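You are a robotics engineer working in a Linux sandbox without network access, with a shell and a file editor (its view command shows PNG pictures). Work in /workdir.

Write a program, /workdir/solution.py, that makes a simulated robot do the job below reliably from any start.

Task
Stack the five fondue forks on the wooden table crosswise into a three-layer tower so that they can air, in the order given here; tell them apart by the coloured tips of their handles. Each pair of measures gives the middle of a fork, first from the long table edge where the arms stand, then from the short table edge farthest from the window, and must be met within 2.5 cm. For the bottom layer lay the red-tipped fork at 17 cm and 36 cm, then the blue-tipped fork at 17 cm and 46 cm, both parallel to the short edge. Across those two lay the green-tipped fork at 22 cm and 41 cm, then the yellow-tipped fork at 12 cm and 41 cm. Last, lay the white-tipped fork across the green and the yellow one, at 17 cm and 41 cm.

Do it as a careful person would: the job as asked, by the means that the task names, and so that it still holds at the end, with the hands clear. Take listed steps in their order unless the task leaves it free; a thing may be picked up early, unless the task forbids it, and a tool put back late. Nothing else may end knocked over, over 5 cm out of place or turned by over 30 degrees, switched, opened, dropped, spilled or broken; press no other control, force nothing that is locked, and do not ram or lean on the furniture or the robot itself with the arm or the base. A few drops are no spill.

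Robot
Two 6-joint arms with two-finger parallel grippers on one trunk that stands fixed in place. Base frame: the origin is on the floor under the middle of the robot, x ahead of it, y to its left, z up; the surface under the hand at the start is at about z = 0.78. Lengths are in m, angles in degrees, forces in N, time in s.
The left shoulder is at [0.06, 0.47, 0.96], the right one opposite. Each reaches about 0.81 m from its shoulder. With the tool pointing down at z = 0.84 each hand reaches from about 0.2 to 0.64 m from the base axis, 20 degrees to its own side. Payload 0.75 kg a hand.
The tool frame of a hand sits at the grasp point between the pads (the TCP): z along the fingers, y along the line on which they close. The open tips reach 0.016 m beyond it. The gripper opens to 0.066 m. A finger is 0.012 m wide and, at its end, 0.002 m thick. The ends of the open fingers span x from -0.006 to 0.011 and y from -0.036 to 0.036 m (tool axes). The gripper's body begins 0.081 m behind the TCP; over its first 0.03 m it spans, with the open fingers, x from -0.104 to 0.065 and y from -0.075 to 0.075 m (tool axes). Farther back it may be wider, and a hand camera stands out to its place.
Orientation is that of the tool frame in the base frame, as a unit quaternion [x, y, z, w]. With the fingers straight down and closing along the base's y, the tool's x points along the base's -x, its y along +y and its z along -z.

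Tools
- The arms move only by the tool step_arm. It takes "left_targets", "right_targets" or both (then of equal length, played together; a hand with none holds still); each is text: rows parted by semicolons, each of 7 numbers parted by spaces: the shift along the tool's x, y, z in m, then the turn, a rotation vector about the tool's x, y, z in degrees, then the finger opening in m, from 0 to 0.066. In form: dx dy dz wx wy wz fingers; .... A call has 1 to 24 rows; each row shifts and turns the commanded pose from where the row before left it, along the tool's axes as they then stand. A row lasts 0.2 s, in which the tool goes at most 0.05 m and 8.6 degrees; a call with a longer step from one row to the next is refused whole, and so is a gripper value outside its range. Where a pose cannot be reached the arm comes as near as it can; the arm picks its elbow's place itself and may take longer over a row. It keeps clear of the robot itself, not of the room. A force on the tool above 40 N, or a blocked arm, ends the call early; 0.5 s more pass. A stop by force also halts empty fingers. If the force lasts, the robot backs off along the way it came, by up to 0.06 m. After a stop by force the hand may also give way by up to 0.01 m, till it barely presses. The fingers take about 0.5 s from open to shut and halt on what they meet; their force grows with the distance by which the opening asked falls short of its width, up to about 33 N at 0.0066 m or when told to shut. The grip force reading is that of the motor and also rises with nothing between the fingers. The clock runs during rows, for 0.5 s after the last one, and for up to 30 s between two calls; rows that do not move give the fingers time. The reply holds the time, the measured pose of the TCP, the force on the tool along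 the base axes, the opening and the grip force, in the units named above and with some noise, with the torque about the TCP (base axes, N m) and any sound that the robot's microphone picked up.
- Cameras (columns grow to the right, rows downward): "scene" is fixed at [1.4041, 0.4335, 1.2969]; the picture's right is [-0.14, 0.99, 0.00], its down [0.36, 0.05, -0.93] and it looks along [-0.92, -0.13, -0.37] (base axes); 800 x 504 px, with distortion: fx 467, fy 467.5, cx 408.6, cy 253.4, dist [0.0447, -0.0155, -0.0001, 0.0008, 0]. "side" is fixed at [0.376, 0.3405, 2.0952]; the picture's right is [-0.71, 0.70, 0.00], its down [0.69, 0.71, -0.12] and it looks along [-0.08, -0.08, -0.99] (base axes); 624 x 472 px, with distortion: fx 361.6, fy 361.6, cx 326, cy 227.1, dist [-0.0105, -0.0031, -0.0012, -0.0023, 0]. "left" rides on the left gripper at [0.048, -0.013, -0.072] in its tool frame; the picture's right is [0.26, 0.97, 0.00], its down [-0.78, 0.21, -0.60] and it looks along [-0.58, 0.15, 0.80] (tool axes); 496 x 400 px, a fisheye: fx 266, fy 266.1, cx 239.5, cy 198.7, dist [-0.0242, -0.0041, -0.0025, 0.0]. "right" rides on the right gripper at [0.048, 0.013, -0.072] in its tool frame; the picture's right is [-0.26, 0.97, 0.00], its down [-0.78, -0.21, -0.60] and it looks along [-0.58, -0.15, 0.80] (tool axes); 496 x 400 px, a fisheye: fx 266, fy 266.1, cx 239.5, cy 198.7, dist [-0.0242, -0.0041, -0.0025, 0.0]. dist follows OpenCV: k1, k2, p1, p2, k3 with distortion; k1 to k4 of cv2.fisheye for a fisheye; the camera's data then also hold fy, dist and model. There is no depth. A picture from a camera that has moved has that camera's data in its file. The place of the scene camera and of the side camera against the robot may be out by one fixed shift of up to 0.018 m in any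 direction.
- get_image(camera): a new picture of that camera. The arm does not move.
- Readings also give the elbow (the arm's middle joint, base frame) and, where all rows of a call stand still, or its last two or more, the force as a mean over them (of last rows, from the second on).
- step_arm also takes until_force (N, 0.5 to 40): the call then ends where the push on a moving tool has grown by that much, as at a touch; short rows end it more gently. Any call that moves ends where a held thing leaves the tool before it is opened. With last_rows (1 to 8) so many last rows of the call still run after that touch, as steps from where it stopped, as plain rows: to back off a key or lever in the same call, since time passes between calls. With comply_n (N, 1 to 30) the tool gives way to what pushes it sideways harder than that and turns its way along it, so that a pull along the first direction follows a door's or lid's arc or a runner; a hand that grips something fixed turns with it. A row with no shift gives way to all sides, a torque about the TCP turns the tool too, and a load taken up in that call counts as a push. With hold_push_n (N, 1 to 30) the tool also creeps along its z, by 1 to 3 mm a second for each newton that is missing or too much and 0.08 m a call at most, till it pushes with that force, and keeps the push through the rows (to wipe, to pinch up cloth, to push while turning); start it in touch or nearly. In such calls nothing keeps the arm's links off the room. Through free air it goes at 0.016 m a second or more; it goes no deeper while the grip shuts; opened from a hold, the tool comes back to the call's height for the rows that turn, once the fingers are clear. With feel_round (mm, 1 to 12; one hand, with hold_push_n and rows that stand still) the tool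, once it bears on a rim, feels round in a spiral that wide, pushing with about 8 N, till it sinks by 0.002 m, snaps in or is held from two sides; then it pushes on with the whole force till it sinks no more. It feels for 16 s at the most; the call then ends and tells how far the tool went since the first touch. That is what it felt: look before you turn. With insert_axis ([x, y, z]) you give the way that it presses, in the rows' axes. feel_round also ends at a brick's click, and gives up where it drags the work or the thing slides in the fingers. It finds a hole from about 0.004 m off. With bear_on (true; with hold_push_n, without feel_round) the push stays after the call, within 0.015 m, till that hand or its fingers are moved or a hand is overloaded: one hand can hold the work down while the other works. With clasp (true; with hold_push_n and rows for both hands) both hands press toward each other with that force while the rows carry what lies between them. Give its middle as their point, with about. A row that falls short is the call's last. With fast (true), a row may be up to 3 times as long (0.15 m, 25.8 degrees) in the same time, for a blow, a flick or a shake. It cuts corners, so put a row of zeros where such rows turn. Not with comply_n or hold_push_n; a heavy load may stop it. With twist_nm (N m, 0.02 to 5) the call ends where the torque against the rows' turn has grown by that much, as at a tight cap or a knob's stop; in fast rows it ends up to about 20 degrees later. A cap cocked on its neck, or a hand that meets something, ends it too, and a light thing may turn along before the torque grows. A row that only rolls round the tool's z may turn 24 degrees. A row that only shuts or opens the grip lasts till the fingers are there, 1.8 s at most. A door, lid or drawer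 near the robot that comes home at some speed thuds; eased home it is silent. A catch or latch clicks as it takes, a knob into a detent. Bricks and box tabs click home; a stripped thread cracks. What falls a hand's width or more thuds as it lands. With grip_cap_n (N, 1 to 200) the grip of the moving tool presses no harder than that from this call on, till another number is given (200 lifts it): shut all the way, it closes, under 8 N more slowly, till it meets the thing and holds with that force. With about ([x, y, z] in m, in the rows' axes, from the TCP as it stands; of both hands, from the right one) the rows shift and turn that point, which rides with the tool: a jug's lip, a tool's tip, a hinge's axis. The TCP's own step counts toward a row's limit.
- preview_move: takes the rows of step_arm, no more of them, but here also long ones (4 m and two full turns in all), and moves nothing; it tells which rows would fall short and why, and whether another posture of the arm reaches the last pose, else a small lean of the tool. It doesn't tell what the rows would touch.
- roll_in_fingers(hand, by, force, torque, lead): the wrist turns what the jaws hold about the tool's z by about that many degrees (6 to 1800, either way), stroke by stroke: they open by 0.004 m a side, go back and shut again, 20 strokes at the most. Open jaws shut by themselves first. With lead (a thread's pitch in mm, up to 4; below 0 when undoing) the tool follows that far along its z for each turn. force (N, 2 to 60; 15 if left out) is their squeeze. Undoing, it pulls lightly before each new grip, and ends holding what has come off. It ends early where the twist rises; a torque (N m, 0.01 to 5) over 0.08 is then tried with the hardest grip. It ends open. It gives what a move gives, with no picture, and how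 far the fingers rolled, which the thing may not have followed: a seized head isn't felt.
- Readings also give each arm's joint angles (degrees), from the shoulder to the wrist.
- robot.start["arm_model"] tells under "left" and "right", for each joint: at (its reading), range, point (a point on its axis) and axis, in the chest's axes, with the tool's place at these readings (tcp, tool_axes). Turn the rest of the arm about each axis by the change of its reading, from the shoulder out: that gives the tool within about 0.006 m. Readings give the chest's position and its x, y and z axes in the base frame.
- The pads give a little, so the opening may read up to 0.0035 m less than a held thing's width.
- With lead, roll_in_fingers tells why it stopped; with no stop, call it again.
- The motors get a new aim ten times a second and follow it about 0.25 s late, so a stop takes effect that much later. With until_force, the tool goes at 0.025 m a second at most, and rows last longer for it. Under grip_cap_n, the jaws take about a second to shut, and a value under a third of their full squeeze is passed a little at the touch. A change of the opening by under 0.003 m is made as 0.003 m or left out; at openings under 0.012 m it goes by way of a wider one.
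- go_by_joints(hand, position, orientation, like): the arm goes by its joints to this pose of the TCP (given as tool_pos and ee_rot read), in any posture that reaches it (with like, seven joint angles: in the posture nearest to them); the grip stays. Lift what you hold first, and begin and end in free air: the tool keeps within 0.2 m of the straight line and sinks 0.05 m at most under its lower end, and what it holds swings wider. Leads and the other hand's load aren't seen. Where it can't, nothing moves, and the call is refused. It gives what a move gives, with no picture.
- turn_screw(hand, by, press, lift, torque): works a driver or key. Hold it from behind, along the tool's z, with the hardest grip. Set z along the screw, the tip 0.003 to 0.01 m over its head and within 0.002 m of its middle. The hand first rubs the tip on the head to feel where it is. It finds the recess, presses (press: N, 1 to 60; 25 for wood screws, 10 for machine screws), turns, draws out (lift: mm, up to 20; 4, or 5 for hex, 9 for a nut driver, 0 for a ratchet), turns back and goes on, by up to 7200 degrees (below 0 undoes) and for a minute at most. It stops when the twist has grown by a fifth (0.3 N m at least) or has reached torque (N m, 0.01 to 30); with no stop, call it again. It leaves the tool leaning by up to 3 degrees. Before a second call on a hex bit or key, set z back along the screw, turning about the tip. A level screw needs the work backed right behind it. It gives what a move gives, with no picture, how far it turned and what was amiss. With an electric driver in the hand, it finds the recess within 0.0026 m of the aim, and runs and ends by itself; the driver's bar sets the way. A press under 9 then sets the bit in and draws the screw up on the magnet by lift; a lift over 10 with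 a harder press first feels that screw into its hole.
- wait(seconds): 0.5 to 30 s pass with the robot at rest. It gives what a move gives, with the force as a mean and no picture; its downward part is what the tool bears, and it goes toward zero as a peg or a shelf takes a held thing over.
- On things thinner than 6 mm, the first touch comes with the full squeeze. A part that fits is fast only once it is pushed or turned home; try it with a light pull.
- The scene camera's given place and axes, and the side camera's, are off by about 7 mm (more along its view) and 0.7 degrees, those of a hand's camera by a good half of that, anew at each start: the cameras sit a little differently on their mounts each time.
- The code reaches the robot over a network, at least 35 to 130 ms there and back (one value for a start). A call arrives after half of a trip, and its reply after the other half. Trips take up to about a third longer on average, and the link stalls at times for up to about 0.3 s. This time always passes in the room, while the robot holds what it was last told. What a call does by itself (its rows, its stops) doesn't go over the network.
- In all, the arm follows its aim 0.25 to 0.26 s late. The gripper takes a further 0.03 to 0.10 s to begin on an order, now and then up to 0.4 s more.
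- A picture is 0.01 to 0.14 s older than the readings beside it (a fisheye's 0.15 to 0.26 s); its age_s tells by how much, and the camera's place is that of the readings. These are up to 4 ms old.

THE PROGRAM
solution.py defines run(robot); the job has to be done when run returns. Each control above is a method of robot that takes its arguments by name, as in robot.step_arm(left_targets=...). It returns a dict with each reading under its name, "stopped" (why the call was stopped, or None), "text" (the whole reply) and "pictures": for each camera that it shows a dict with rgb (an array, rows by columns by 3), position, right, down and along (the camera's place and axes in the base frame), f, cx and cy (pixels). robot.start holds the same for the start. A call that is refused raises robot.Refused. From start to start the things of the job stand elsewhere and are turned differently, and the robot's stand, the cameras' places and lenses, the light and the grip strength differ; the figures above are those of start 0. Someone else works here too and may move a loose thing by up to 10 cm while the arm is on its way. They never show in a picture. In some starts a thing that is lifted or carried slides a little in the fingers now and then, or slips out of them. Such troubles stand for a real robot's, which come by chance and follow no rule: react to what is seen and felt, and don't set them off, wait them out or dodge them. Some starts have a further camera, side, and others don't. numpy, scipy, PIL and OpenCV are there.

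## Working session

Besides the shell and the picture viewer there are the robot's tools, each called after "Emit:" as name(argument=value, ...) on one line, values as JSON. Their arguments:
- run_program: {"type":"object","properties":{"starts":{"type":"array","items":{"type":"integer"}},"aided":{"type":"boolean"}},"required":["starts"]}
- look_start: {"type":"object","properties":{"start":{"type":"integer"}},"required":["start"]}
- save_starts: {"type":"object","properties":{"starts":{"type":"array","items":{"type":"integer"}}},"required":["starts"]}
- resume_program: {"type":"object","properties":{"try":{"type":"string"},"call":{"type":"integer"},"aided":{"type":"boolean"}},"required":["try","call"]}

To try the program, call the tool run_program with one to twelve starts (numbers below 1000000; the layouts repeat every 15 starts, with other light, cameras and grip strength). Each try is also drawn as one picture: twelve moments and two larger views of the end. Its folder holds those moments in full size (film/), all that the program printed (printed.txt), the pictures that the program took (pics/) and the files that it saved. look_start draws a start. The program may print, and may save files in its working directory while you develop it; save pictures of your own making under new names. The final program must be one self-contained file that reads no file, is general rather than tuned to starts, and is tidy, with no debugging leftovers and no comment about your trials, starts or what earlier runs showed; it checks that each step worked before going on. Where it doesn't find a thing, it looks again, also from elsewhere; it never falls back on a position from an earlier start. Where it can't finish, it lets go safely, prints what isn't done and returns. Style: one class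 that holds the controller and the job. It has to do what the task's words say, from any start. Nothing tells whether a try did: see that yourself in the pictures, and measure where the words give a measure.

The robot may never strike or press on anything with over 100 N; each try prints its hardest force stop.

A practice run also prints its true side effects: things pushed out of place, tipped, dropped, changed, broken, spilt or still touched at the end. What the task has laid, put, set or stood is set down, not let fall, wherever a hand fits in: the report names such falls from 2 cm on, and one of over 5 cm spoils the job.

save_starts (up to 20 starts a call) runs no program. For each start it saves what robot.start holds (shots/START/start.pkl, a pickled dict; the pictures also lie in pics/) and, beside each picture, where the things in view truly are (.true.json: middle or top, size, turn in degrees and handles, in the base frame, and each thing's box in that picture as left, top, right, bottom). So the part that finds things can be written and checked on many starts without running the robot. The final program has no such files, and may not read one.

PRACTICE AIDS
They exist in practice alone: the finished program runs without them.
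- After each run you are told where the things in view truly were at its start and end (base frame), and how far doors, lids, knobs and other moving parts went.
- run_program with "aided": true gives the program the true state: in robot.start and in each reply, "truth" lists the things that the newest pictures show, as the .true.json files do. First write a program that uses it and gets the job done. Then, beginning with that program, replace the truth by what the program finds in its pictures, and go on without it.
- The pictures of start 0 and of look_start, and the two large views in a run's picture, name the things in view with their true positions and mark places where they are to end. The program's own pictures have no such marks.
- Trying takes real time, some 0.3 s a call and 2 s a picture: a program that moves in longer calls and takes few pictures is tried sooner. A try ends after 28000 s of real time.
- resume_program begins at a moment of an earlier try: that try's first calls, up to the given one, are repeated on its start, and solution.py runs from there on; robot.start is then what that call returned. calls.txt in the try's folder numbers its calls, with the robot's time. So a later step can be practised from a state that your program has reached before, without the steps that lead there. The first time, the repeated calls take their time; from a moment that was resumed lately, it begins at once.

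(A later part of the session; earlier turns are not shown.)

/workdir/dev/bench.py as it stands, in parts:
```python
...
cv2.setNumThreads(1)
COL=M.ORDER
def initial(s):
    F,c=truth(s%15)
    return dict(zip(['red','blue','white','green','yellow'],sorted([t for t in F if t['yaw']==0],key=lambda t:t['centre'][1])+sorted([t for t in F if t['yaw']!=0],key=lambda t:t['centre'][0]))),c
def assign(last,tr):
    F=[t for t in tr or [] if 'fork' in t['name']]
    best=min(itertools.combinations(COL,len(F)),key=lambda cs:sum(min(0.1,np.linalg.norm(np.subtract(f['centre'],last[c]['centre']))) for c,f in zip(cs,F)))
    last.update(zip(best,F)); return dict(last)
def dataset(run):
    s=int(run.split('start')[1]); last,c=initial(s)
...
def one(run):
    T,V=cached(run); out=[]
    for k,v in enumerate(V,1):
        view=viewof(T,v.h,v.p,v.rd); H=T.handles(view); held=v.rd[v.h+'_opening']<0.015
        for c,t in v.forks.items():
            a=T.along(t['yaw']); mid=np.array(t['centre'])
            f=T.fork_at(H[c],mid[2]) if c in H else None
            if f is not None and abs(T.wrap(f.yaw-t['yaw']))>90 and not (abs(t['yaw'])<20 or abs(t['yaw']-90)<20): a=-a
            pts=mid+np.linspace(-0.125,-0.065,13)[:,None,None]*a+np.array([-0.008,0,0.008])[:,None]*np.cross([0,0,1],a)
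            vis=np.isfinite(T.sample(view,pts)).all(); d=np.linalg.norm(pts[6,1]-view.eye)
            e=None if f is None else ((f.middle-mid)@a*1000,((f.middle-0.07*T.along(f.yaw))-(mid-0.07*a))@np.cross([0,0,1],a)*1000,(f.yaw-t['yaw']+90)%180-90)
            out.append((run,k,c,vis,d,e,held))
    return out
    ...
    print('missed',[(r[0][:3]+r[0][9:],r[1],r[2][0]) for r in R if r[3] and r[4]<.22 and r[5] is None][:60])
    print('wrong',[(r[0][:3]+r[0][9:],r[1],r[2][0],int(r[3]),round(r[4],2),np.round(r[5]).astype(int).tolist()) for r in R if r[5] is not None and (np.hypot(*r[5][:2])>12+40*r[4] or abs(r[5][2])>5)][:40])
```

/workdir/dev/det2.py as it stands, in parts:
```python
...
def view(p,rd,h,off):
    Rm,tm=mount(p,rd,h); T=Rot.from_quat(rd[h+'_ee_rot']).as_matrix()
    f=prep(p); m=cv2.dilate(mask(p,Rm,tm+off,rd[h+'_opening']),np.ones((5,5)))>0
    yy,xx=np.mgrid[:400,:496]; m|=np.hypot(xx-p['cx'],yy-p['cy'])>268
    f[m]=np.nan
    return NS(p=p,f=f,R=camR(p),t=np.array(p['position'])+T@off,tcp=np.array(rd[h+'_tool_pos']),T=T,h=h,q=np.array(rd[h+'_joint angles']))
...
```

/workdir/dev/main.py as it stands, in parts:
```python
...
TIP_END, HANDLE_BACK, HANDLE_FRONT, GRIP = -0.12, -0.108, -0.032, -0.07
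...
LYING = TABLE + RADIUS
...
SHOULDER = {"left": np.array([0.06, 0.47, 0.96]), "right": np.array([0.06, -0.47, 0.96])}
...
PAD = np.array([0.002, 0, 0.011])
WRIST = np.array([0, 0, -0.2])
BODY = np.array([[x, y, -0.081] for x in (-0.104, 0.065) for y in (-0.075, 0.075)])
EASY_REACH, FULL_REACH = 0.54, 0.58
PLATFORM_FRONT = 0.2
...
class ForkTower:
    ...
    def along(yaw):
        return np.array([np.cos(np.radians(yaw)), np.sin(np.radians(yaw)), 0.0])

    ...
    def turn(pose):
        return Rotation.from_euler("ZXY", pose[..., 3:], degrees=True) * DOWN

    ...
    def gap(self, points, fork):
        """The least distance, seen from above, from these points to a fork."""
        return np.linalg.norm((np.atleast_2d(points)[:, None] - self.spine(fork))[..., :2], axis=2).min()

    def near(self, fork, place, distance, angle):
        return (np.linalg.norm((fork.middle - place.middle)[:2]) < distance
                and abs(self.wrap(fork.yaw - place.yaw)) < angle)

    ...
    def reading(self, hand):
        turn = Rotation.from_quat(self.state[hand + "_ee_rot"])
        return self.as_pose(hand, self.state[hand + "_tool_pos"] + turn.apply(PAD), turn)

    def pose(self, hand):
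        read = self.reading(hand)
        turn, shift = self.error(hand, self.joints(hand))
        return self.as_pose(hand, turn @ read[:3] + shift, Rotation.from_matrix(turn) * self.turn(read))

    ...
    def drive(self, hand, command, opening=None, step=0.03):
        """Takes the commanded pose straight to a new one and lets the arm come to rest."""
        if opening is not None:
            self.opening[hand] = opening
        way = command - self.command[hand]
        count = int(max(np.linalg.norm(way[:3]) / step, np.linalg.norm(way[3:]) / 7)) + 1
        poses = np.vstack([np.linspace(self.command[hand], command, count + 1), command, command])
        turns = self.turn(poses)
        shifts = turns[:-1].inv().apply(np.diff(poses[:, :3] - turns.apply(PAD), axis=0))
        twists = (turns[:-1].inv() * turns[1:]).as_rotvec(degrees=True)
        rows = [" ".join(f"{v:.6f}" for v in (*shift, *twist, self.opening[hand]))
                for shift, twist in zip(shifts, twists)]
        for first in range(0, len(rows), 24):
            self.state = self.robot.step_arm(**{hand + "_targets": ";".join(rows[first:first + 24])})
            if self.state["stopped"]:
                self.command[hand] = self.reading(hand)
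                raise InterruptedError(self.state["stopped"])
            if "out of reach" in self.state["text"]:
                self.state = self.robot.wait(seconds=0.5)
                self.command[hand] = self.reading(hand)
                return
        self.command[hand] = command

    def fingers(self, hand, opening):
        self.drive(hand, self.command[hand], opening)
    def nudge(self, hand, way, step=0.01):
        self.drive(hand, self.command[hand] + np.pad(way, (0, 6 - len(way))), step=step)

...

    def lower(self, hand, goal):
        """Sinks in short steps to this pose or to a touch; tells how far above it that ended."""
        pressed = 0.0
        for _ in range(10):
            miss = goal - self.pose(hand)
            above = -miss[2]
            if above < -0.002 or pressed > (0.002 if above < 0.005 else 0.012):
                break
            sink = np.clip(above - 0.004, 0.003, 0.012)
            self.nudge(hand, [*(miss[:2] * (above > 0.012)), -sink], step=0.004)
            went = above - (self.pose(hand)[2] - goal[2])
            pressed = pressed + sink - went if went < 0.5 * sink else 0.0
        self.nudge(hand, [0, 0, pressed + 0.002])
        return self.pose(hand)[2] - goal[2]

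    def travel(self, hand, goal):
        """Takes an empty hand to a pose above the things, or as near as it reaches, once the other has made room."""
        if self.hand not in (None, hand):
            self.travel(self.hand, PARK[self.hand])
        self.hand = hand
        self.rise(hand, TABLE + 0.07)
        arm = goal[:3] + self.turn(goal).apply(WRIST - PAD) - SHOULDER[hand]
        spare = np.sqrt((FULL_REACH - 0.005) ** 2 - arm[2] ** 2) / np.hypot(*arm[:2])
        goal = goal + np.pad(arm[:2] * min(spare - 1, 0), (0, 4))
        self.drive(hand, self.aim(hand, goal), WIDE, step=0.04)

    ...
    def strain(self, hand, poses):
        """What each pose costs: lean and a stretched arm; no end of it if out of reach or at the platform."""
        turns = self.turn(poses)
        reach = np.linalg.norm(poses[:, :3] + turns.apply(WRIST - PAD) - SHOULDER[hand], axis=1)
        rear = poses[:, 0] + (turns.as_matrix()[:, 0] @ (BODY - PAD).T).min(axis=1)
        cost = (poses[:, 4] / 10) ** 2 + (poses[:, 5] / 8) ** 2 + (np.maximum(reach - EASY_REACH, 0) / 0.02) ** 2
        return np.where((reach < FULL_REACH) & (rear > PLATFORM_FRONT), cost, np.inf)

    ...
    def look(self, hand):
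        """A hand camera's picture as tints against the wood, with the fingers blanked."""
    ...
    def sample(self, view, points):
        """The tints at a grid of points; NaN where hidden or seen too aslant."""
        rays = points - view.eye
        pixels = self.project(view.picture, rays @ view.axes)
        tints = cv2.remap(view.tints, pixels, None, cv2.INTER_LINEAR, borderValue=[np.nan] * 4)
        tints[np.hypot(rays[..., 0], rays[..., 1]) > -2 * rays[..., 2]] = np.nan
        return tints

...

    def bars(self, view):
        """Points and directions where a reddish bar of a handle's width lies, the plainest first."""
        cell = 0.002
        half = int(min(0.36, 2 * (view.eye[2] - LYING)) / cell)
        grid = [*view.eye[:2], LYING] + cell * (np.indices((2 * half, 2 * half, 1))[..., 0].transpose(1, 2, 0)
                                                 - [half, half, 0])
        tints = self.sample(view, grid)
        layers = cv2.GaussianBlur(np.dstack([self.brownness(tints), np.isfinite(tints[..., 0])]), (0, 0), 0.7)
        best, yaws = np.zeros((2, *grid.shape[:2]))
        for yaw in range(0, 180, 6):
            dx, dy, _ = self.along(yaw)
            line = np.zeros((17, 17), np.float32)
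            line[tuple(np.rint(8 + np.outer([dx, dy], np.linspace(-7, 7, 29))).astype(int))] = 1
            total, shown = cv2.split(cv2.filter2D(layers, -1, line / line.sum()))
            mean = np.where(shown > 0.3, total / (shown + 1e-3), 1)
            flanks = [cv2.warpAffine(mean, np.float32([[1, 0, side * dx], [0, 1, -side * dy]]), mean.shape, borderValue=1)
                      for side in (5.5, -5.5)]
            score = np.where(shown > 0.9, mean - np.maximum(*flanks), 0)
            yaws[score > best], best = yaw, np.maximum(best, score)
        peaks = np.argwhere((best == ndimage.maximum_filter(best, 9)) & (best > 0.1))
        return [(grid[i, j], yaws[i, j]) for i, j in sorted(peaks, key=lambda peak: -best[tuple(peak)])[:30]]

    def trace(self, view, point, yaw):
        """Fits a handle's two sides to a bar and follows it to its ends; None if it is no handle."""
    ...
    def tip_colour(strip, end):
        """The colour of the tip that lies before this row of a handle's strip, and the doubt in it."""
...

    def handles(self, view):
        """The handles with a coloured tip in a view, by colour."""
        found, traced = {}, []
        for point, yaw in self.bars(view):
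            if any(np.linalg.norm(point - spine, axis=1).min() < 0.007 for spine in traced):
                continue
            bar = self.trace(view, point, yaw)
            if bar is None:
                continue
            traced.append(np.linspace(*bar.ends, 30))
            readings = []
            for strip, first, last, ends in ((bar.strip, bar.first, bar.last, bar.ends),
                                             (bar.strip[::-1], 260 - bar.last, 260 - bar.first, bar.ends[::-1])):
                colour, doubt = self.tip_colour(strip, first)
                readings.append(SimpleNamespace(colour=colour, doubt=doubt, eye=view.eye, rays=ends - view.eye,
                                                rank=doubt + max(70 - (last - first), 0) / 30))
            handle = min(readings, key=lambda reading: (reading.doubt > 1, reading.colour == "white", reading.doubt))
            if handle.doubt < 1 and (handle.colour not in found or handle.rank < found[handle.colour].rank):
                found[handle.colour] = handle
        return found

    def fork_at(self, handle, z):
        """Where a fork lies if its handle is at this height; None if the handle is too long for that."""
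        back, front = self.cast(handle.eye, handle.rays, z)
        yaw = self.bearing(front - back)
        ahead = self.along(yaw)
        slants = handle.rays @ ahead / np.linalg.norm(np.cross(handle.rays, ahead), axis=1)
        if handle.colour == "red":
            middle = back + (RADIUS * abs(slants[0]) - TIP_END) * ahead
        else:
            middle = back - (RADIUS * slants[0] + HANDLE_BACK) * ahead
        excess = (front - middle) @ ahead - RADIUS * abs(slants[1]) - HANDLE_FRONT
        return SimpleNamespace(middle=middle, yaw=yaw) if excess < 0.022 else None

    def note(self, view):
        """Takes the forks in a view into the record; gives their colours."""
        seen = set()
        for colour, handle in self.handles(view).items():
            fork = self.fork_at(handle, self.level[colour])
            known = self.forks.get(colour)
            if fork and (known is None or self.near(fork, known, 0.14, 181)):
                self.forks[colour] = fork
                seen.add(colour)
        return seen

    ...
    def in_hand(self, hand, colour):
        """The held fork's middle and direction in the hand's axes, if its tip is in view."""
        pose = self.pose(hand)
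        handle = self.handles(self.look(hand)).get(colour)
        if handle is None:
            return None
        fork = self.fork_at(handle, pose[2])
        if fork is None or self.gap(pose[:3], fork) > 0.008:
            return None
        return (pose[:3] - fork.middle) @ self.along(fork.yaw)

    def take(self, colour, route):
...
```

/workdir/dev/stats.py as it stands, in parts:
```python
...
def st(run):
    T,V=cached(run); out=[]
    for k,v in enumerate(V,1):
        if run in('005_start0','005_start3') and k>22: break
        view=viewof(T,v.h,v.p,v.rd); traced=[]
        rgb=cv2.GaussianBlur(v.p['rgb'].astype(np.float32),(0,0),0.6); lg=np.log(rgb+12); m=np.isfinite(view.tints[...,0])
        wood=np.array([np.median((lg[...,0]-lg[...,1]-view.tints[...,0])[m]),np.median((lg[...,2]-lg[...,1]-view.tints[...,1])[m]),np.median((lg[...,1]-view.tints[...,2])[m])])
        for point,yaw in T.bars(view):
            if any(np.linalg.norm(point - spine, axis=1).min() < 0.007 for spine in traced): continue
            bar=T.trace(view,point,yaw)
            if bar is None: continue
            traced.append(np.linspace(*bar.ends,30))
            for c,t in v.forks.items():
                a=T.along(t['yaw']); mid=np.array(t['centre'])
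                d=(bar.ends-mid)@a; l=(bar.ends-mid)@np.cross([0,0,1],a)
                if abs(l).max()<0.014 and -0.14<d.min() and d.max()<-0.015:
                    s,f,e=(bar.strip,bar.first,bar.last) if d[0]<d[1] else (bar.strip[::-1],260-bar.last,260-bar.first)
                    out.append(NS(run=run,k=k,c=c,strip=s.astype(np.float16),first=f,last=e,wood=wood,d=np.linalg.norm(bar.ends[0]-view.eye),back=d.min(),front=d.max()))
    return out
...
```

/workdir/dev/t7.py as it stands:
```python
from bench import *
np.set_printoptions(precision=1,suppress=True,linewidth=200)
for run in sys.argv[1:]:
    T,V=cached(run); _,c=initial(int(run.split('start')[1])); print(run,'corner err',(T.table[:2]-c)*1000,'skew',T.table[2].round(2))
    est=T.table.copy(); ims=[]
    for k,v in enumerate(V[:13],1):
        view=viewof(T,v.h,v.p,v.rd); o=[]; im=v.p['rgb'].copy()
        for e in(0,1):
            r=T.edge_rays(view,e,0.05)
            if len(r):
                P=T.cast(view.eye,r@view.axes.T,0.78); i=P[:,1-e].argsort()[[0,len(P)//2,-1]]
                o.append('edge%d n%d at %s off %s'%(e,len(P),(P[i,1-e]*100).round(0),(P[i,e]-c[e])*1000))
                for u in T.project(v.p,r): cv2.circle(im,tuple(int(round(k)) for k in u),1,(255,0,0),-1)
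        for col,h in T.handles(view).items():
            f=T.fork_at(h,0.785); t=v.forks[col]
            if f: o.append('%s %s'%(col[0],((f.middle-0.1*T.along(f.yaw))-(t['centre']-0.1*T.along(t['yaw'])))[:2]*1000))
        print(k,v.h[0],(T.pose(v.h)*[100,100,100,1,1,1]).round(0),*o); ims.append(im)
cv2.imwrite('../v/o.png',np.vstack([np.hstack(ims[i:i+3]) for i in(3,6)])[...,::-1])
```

View /workdir/v/o.png

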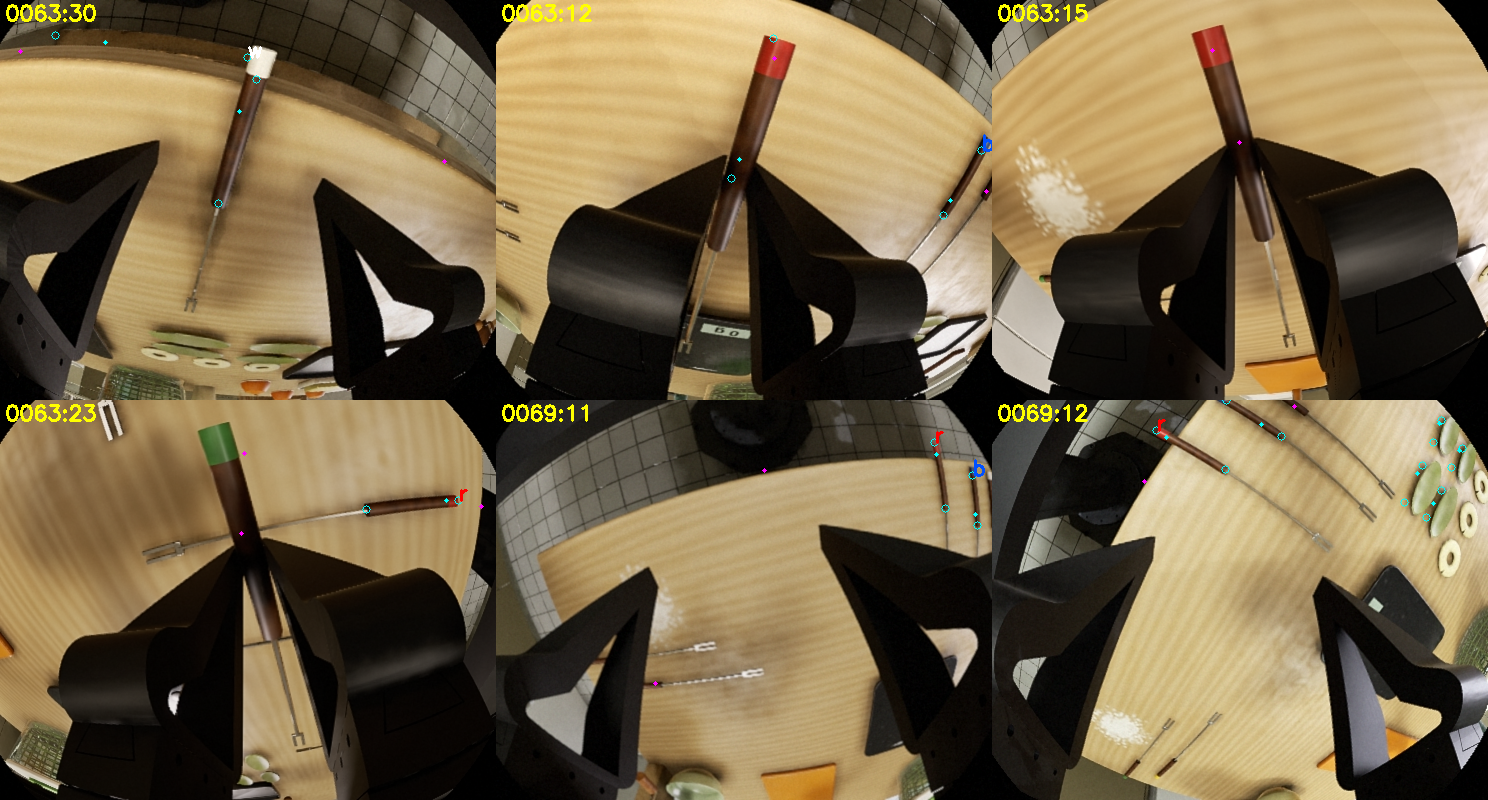

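```bash
cd /workdir/dev; python - <<'E'
s=open('main.py').read()
def rep(a,b):
    global s
    assert s.count(a)==1,(a,s.count(a)); s=s.replace(a,b)
rep('''    def bars(self, view):
        """Points and directions where a reddish bar of a handle's width lies, the plainest first."""
        cell = 0.002
        half = int(min(0.36, 2 * (view.eye[2] - LYING)) / cell)
        grid = [*view.eye[:2], LYING] + cell * (np.indices((2 * half, 2 * half, 1))[..., 0].transpose(1, 2, 0)
                                                 - [half, half, 0])
''','''    def bars(self, view, z):
        """Points and directions where a brown bar of a handle's width lies at this height, the plainest first."""
        reach = min(0.36, 2 * (view.eye[2] - z))
        span = np.arange(-reach, reach, 0.002)
        grid = np.dstack(np.meshgrid(view.eye[0] + span, view.eye[1] + span, z, indexing="ij"))
''')
a=s.index('    def handles(self'); b=s.index('    def fork_at')
s=s[:a]+'''    def handles(self, view, z=LYING):
        """The handles with a coloured tip in a view, the likeliest first."""
        found, traced = [], []
        for point, yaw in self.bars(view, z):
            if any(np.linalg.norm(point - spine, axis=1).min() < 0.007 for spine in traced):
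                continue
            bar = self.trace(view, point, yaw)
            if bar is None:
                continue
            traced.append(np.linspace(*bar.ends, 30))
            readings = []
            for strip, first, ends in ((bar.strip, bar.first, bar.ends),
                                       (bar.strip[::-1], len(bar.strip) - 1 - bar.last, bar.ends[::-1])):
                colour, doubt = self.tip_colour(strip, first)
                length = HANDLE_FRONT - (TIP_END if colour == "red" else HANDLE_BACK)
                rank = doubt + abs(np.linalg.norm(ends[1] - ends[0]) - length) / 0.03
                readings.append(SimpleNamespace(colour=colour, doubt=doubt, rank=rank, eye=view.eye, rays=ends - view.eye))
            handle = min(readings, key=lambda reading: (reading.doubt > 1, reading.colour == "white", reading.doubt))
            if handle.doubt < 1:
                found.append(handle)
        return sorted(found, key=lambda handle: handle.rank)

'''+s[b:]
rep('''        for colour, handle in self.handles(view).items():
            fork = self.fork_at(handle, self.level[colour])
            known = self.forks.get(colour)
            if fork and (known is None or self.near(fork, known, 0.14, 181)):
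''','''        for handle in self.handles(view):
            colour = handle.colour
            fork, known = self.fork_at(handle, self.level[colour]), self.forks.get(colour)
            if colour in seen or fork is None or min(fork.middle[:2] - self.table[:2]) < 0.01:
                continue
            if known is None or self.near(fork, known, 0.14, 181):
''')
rep('''        handle = self.handles(self.look(hand)).get(colour)
        if handle is None:
            return None
        fork = self.fork_at(handle, pose[2])
        if fork is None or self.gap(pose[:3], fork) > 0.008:
            return None
        return (pose[:3] - fork.middle) @ self.along(fork.yaw)
''','''        for handle in self.handles(self.look(hand), pose[2]):
            fork = self.fork_at(handle, pose[2])
            if handle.colour == colour and fork and self.gap(pose[:3], fork) < 0.008:
                return (pose[:3] - fork.middle) @ self.along(fork.yaw)
        return None
''')
rep('''        arm = goal[:3] + self.turn(goal).apply(WRIST - PAD) - SHOULDER[hand]
        spare = np.sqrt((FULL_REACH - 0.005) ** 2 - arm[2] ** 2) / np.hypot(*arm[:2])
        goal = goal + np.pad(arm[:2] * min(spare - 1, 0), (0, 4))
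''','')
rep('''a pose above the things, or as near as it reaches, once the other has made room''','''a pose above the things, once the other has made room''')
rep('''        turns = self.turn(poses)
        shifts =''','''        turns = self.turn(poses)
        arms = poses[1:, :3] + turns[1:].apply(WRIST - PAD) - SHOULDER[hand]
        spare = np.sqrt((FULL_REACH ** 2 - arms[:, 2:] ** 2) / np.sum(arms[:, :2] ** 2, axis=1, keepdims=True))
        poses[1:, :2] += arms[:, :2] * np.minimum(spare - 1, 0)
        shifts =''')
rep('''        self.command[hand] = command

''','''        self.command[hand] = poses[-1]

''')
rep('"""Takes the commanded pose straight to a new one and lets the arm come to rest."""','"""Takes the commanded pose straight to a new one, as far as the arm reaches, and lets it come to rest."""')
rep("(reach < FULL_REACH)","(reach < FULL_REACH - 0.005)")
rep("EASY_REACH, FULL_REACH = 0.54, 0.58","EASY_REACH, FULL_REACH = 0.54, 0.583")
a=s.index('    def lower(self'); b=s.index('    def travel')
s=s[:a]+'''    def lower(self, hand, goal):
        """Sinks in short steps to this pose or to a touch; tells how far above it that ended."""
        pressed, friction = 0.0, np.inf
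        for _ in range(12):
            miss = goal - self.pose(hand)
            above = -miss[2]
            if above < -0.002 or pressed > (0.002 if above < 0.005 else 0.012):
                break
            sink = np.clip(above - 0.004, 0.003, 0.01)
            self.nudge(hand, [*(miss[:2] * (above > 0.012)), -sink], step=0.004)
            went = above - (self.pose(hand)[2] - goal[2])
            push = self.state[hand + "_ft_force"][2]
            friction = min(friction, max(push, 6))
            pressed = pressed + sink - went if went < 0.5 * sink or push > friction + 7 else 0.0
            if push > friction + 7:
                break
        self.nudge(hand, [0, 0, pressed + 0.002])
        return self.pose(hand)[2] - goal[2]

'''+s[b:]
open('main.py','w').write(s)
for f in('bench.py','show.py','t7.py','stats.py'):
    t=open(f).read()
    t=t.replace("T.bars(view)","T.bars(view,Z(T,v))").replace("H=T.handles(view);","H=HH(T,view,v);").replace("T.handles(view).items()","HH(T,view,v).items()")
    if f=='bench.py': t=t.replace("COL=M.ORDER\n","""COL=M.ORDER
def Z(T,v): return T.pose(v.h)[2] if v.rd[v.h+'_opening']<0.015 else M.LYING
def HH(T,view,v):
    H={}
    for h in T.handles(view,Z(T,v)):
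        f=T.fork_at(h,max(Z(T,v),v.forks[h.colour]['centre'][2]))
        if f and min(f.middle[:2]-T.table[:2])>0.01: H.setdefault(h.colour,h)
    return H
""").replace("vis=np.isfinite(T.sample(view,pts)).all();","vis=np.isfinite(T.sample(view,pts)).all() if not held else mid[2]>0.81;").replace("if r[5] is not None and (np.hypot","if r[5] is not None and (not r[6] or r[3]) and (np.hypot").replace("round(r[4],2)","round(float(r[4]),2)")
    open(f,'w').write(t)
E
python - <<'E'
import numpy as np
print(np.dstack(np.meshgrid(np.arange(3.),np.arange(4.),0.7,indexing='ij')).shape)
E
export OMP_NUM_THREADS=1; echo 004_start0 004_start3 005_start9 006_start0 006_start3 006_start9 > runs.txt; python bench.py;  cat main.py tail.py > ../solution.py
```

```text
(3, 4, 3)
0 0.14 found 76/78 p50 [3.6 2.3 0.5] p95 [7.6 4.6 1. ] {'red': 1, 'blue': 0, 'green': 1, 'yellow': 0, 'white': 0}
0.14 0.22 found 124/127 p50 [4.  3.2 0.3] p95 [7.7 6.6 1. ] {'red': 2, 'blue': 0, 'green': 1, 'yellow': 0, 'white': 0}
0.22 0.32 found 129/137 p50 [2.8 3.7 0.4] p95 [ 8.5 13.4  1.1] {'red': 4, 'blue': 1, 'green': 2, 'yellow': 1, 'white': 0}
0.32 0.45 found 61/68 p50 [2.5 4.1 0.4] p95 [ 8.  16.9  1.6] {'red': 3, 'blue': 0, 'green': 2, 'yellow': 0, 'white': 2}
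missed [('0043', 21, 'g'), ('0059', 61, 'r'), ('0059', 74, 'g'), ('0060', 9, 'r'), ('0060', 12, 'r')]
wrong [('0059', 55, 'g', 1, 0.29, [-30, -13, 1]), ('0060', 26, 'y', 0, 0.54, [487, -180, 0]), ('0063', 5, 'r', 1, 0.34, [-3, 2, -8]), ('0069', 34, 'b', 0, 0.19, [-2, -8, -7])]
```

```bash
cd /workdir/dev; python show.py 0060:9 0060:12 0060:26 0063:5 0069:34 0059:74 | sed 's/, dtype=float32//g; s/array//g'
```

```text
0060:9 ['measure_table', 'survey'] [ 0.336  0.064  0.869 80.138 -0.917  0.828]
    [[0.26, 0.165], [0.35, 0.164]] 90 ('blue', 9.0, ([nan, nan, nan]), ([0.51]), ([0.18])) ('yellow', 1.7, ([ 0.02,  0.  , -0.46]), ([0.26]), ([0.22]))
    [[0.239, 0.217], [0.317, 0.216]] 78 ('blue', 9.0, ([nan, nan, nan]), ([0.16]), ([0.17])) ('yellow', 1.6, ([ 0.02, -0.02, -0.55]), ([0.2]), ([0.21]))
0060:12 ['advance', 'put', 'in_hand'] [  0.347  -0.092   0.854   0.026 -19.801  -2.756]
    [[0.294, -0.091], [0.345, -0.092]] 51 ('blue', 9.0, ([nan, nan, nan]), ([0.81]), ([0.3])) ('blue', 9.0, ([nan, nan, nan]), ([0.38]), ([0.31]))
0060:26 ['advance', 'take'] [ 0.286  0.377  0.89   1.499 -0.534 -2.704]
    [[0.252, 0.374], [0.326, 0.374]] 74 ('white', 0.9, ([-0.21,  0.41,  0.26]), ([0.2]), ([0.2])) ('yellow', 1.8, ([ 0.04,  0.07, -0.45]), ([0.13]), ([0.16]))
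    [[0.576, 0.402], [0.579, 0.487]] 85 ('yellow', 1.6, ([ 0.06, -0.05, -0.25]), ([0.1]), ([0.12])) ('blue', 9.0, ([nan, nan, nan]), ([nan]), ([0.1]))
    [[0.575, 0.333], [0.576, 0.363]] 30 ('yellow', 1.0, ([ 0.06, -0.33, -1.03]), ([0.13]), ([0.11])) ('yellow', 1.6, ([ 0.06, -0.06, -0.21]), ([0.09]), ([0.14]))
    [[0.517, 0.299], [0.516, 0.338]] 39 ('blue', 9.0, ([nan, nan, nan]), ([0.11]), ([0.12])) ('yellow', 1.6, ([ 0.08, -0.06, -0.49]), ([0.1]), ([0.13]))
0063:5 ['measure_table', 'survey'] [ 0.345 -0.119  0.872 88.503  0.25   0.195]
    [[0.34, 0.118], [0.258, 0.129]] 83 ('yellow', 1.5, ([ 0.09, -0.07, -0.73]), ([0.28]), ([0.42])) ('red', 0.4, ([-0.11,  0.23, -0.31]), ([0.6]), ([0.24]))
0069:34 ['advance', 'take'] [ 0.333  0.204  0.818  4.186  0.002 -2.198]
    [[0.303, 0.203], [0.357, 0.208]] 54 ('white', 0.2, ([-0.11,  0.28,  0.28]), ([0.19]), ([0.17])) ('yellow', 2.1, ([ 0.09,  0.19, -0.86]), ([0.14]), ([0.14]))
    [[0.4, 0.054], [0.37, 0.058]] 31 ('blue', 9.0, ([nan, nan, nan]), ([0.13]), ([0.13])) ('blue', 0.8, ([-0.23,  0.54, -0.48]), ([0.11]), ([0.12]))
0059:74 ['advance', 'put', 'in_hand'] [ 0.443  0.393  0.823 90.829  1.348  1.557]
    [[0.369, 0.321], [0.422, 0.321]] 53 ('yellow', 2.1, ([-0.07,  0.18,  0.1 ]), ([0.27]), ([0.27])) ('blue', 9.0, ([nan, nan, nan]), ([0.26]), ([0.27]))
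    [[0.443, 0.358], [0.444, 0.39]] 32 ('green', 9.0, ([-0.55, -0.27, -0.25]), ([0.2]), ([nan])) ('blue', 9.0, ([nan, nan, nan]), ([nan]), ([0.21]))
    [[0.537, 0.404], [0.534, 0.46]] 56 ('yellow', 1.7, ([ 0.05, -0.  , -0.27]), ([0.1]), ([0.1])) ('blue', 9.0, ([nan, nan, nan]), ([nan]), ([0.1]))
    [[0.538, 0.349], [0.542, 0.392]] 44 ('blue', 9.0, ([nan, nan, nan]), ([0.09]), ([0.11])) ('yellow', 1.8, ([ 0.03,  0.06, -0.29]), ([0.06]), ([0.1]))
```

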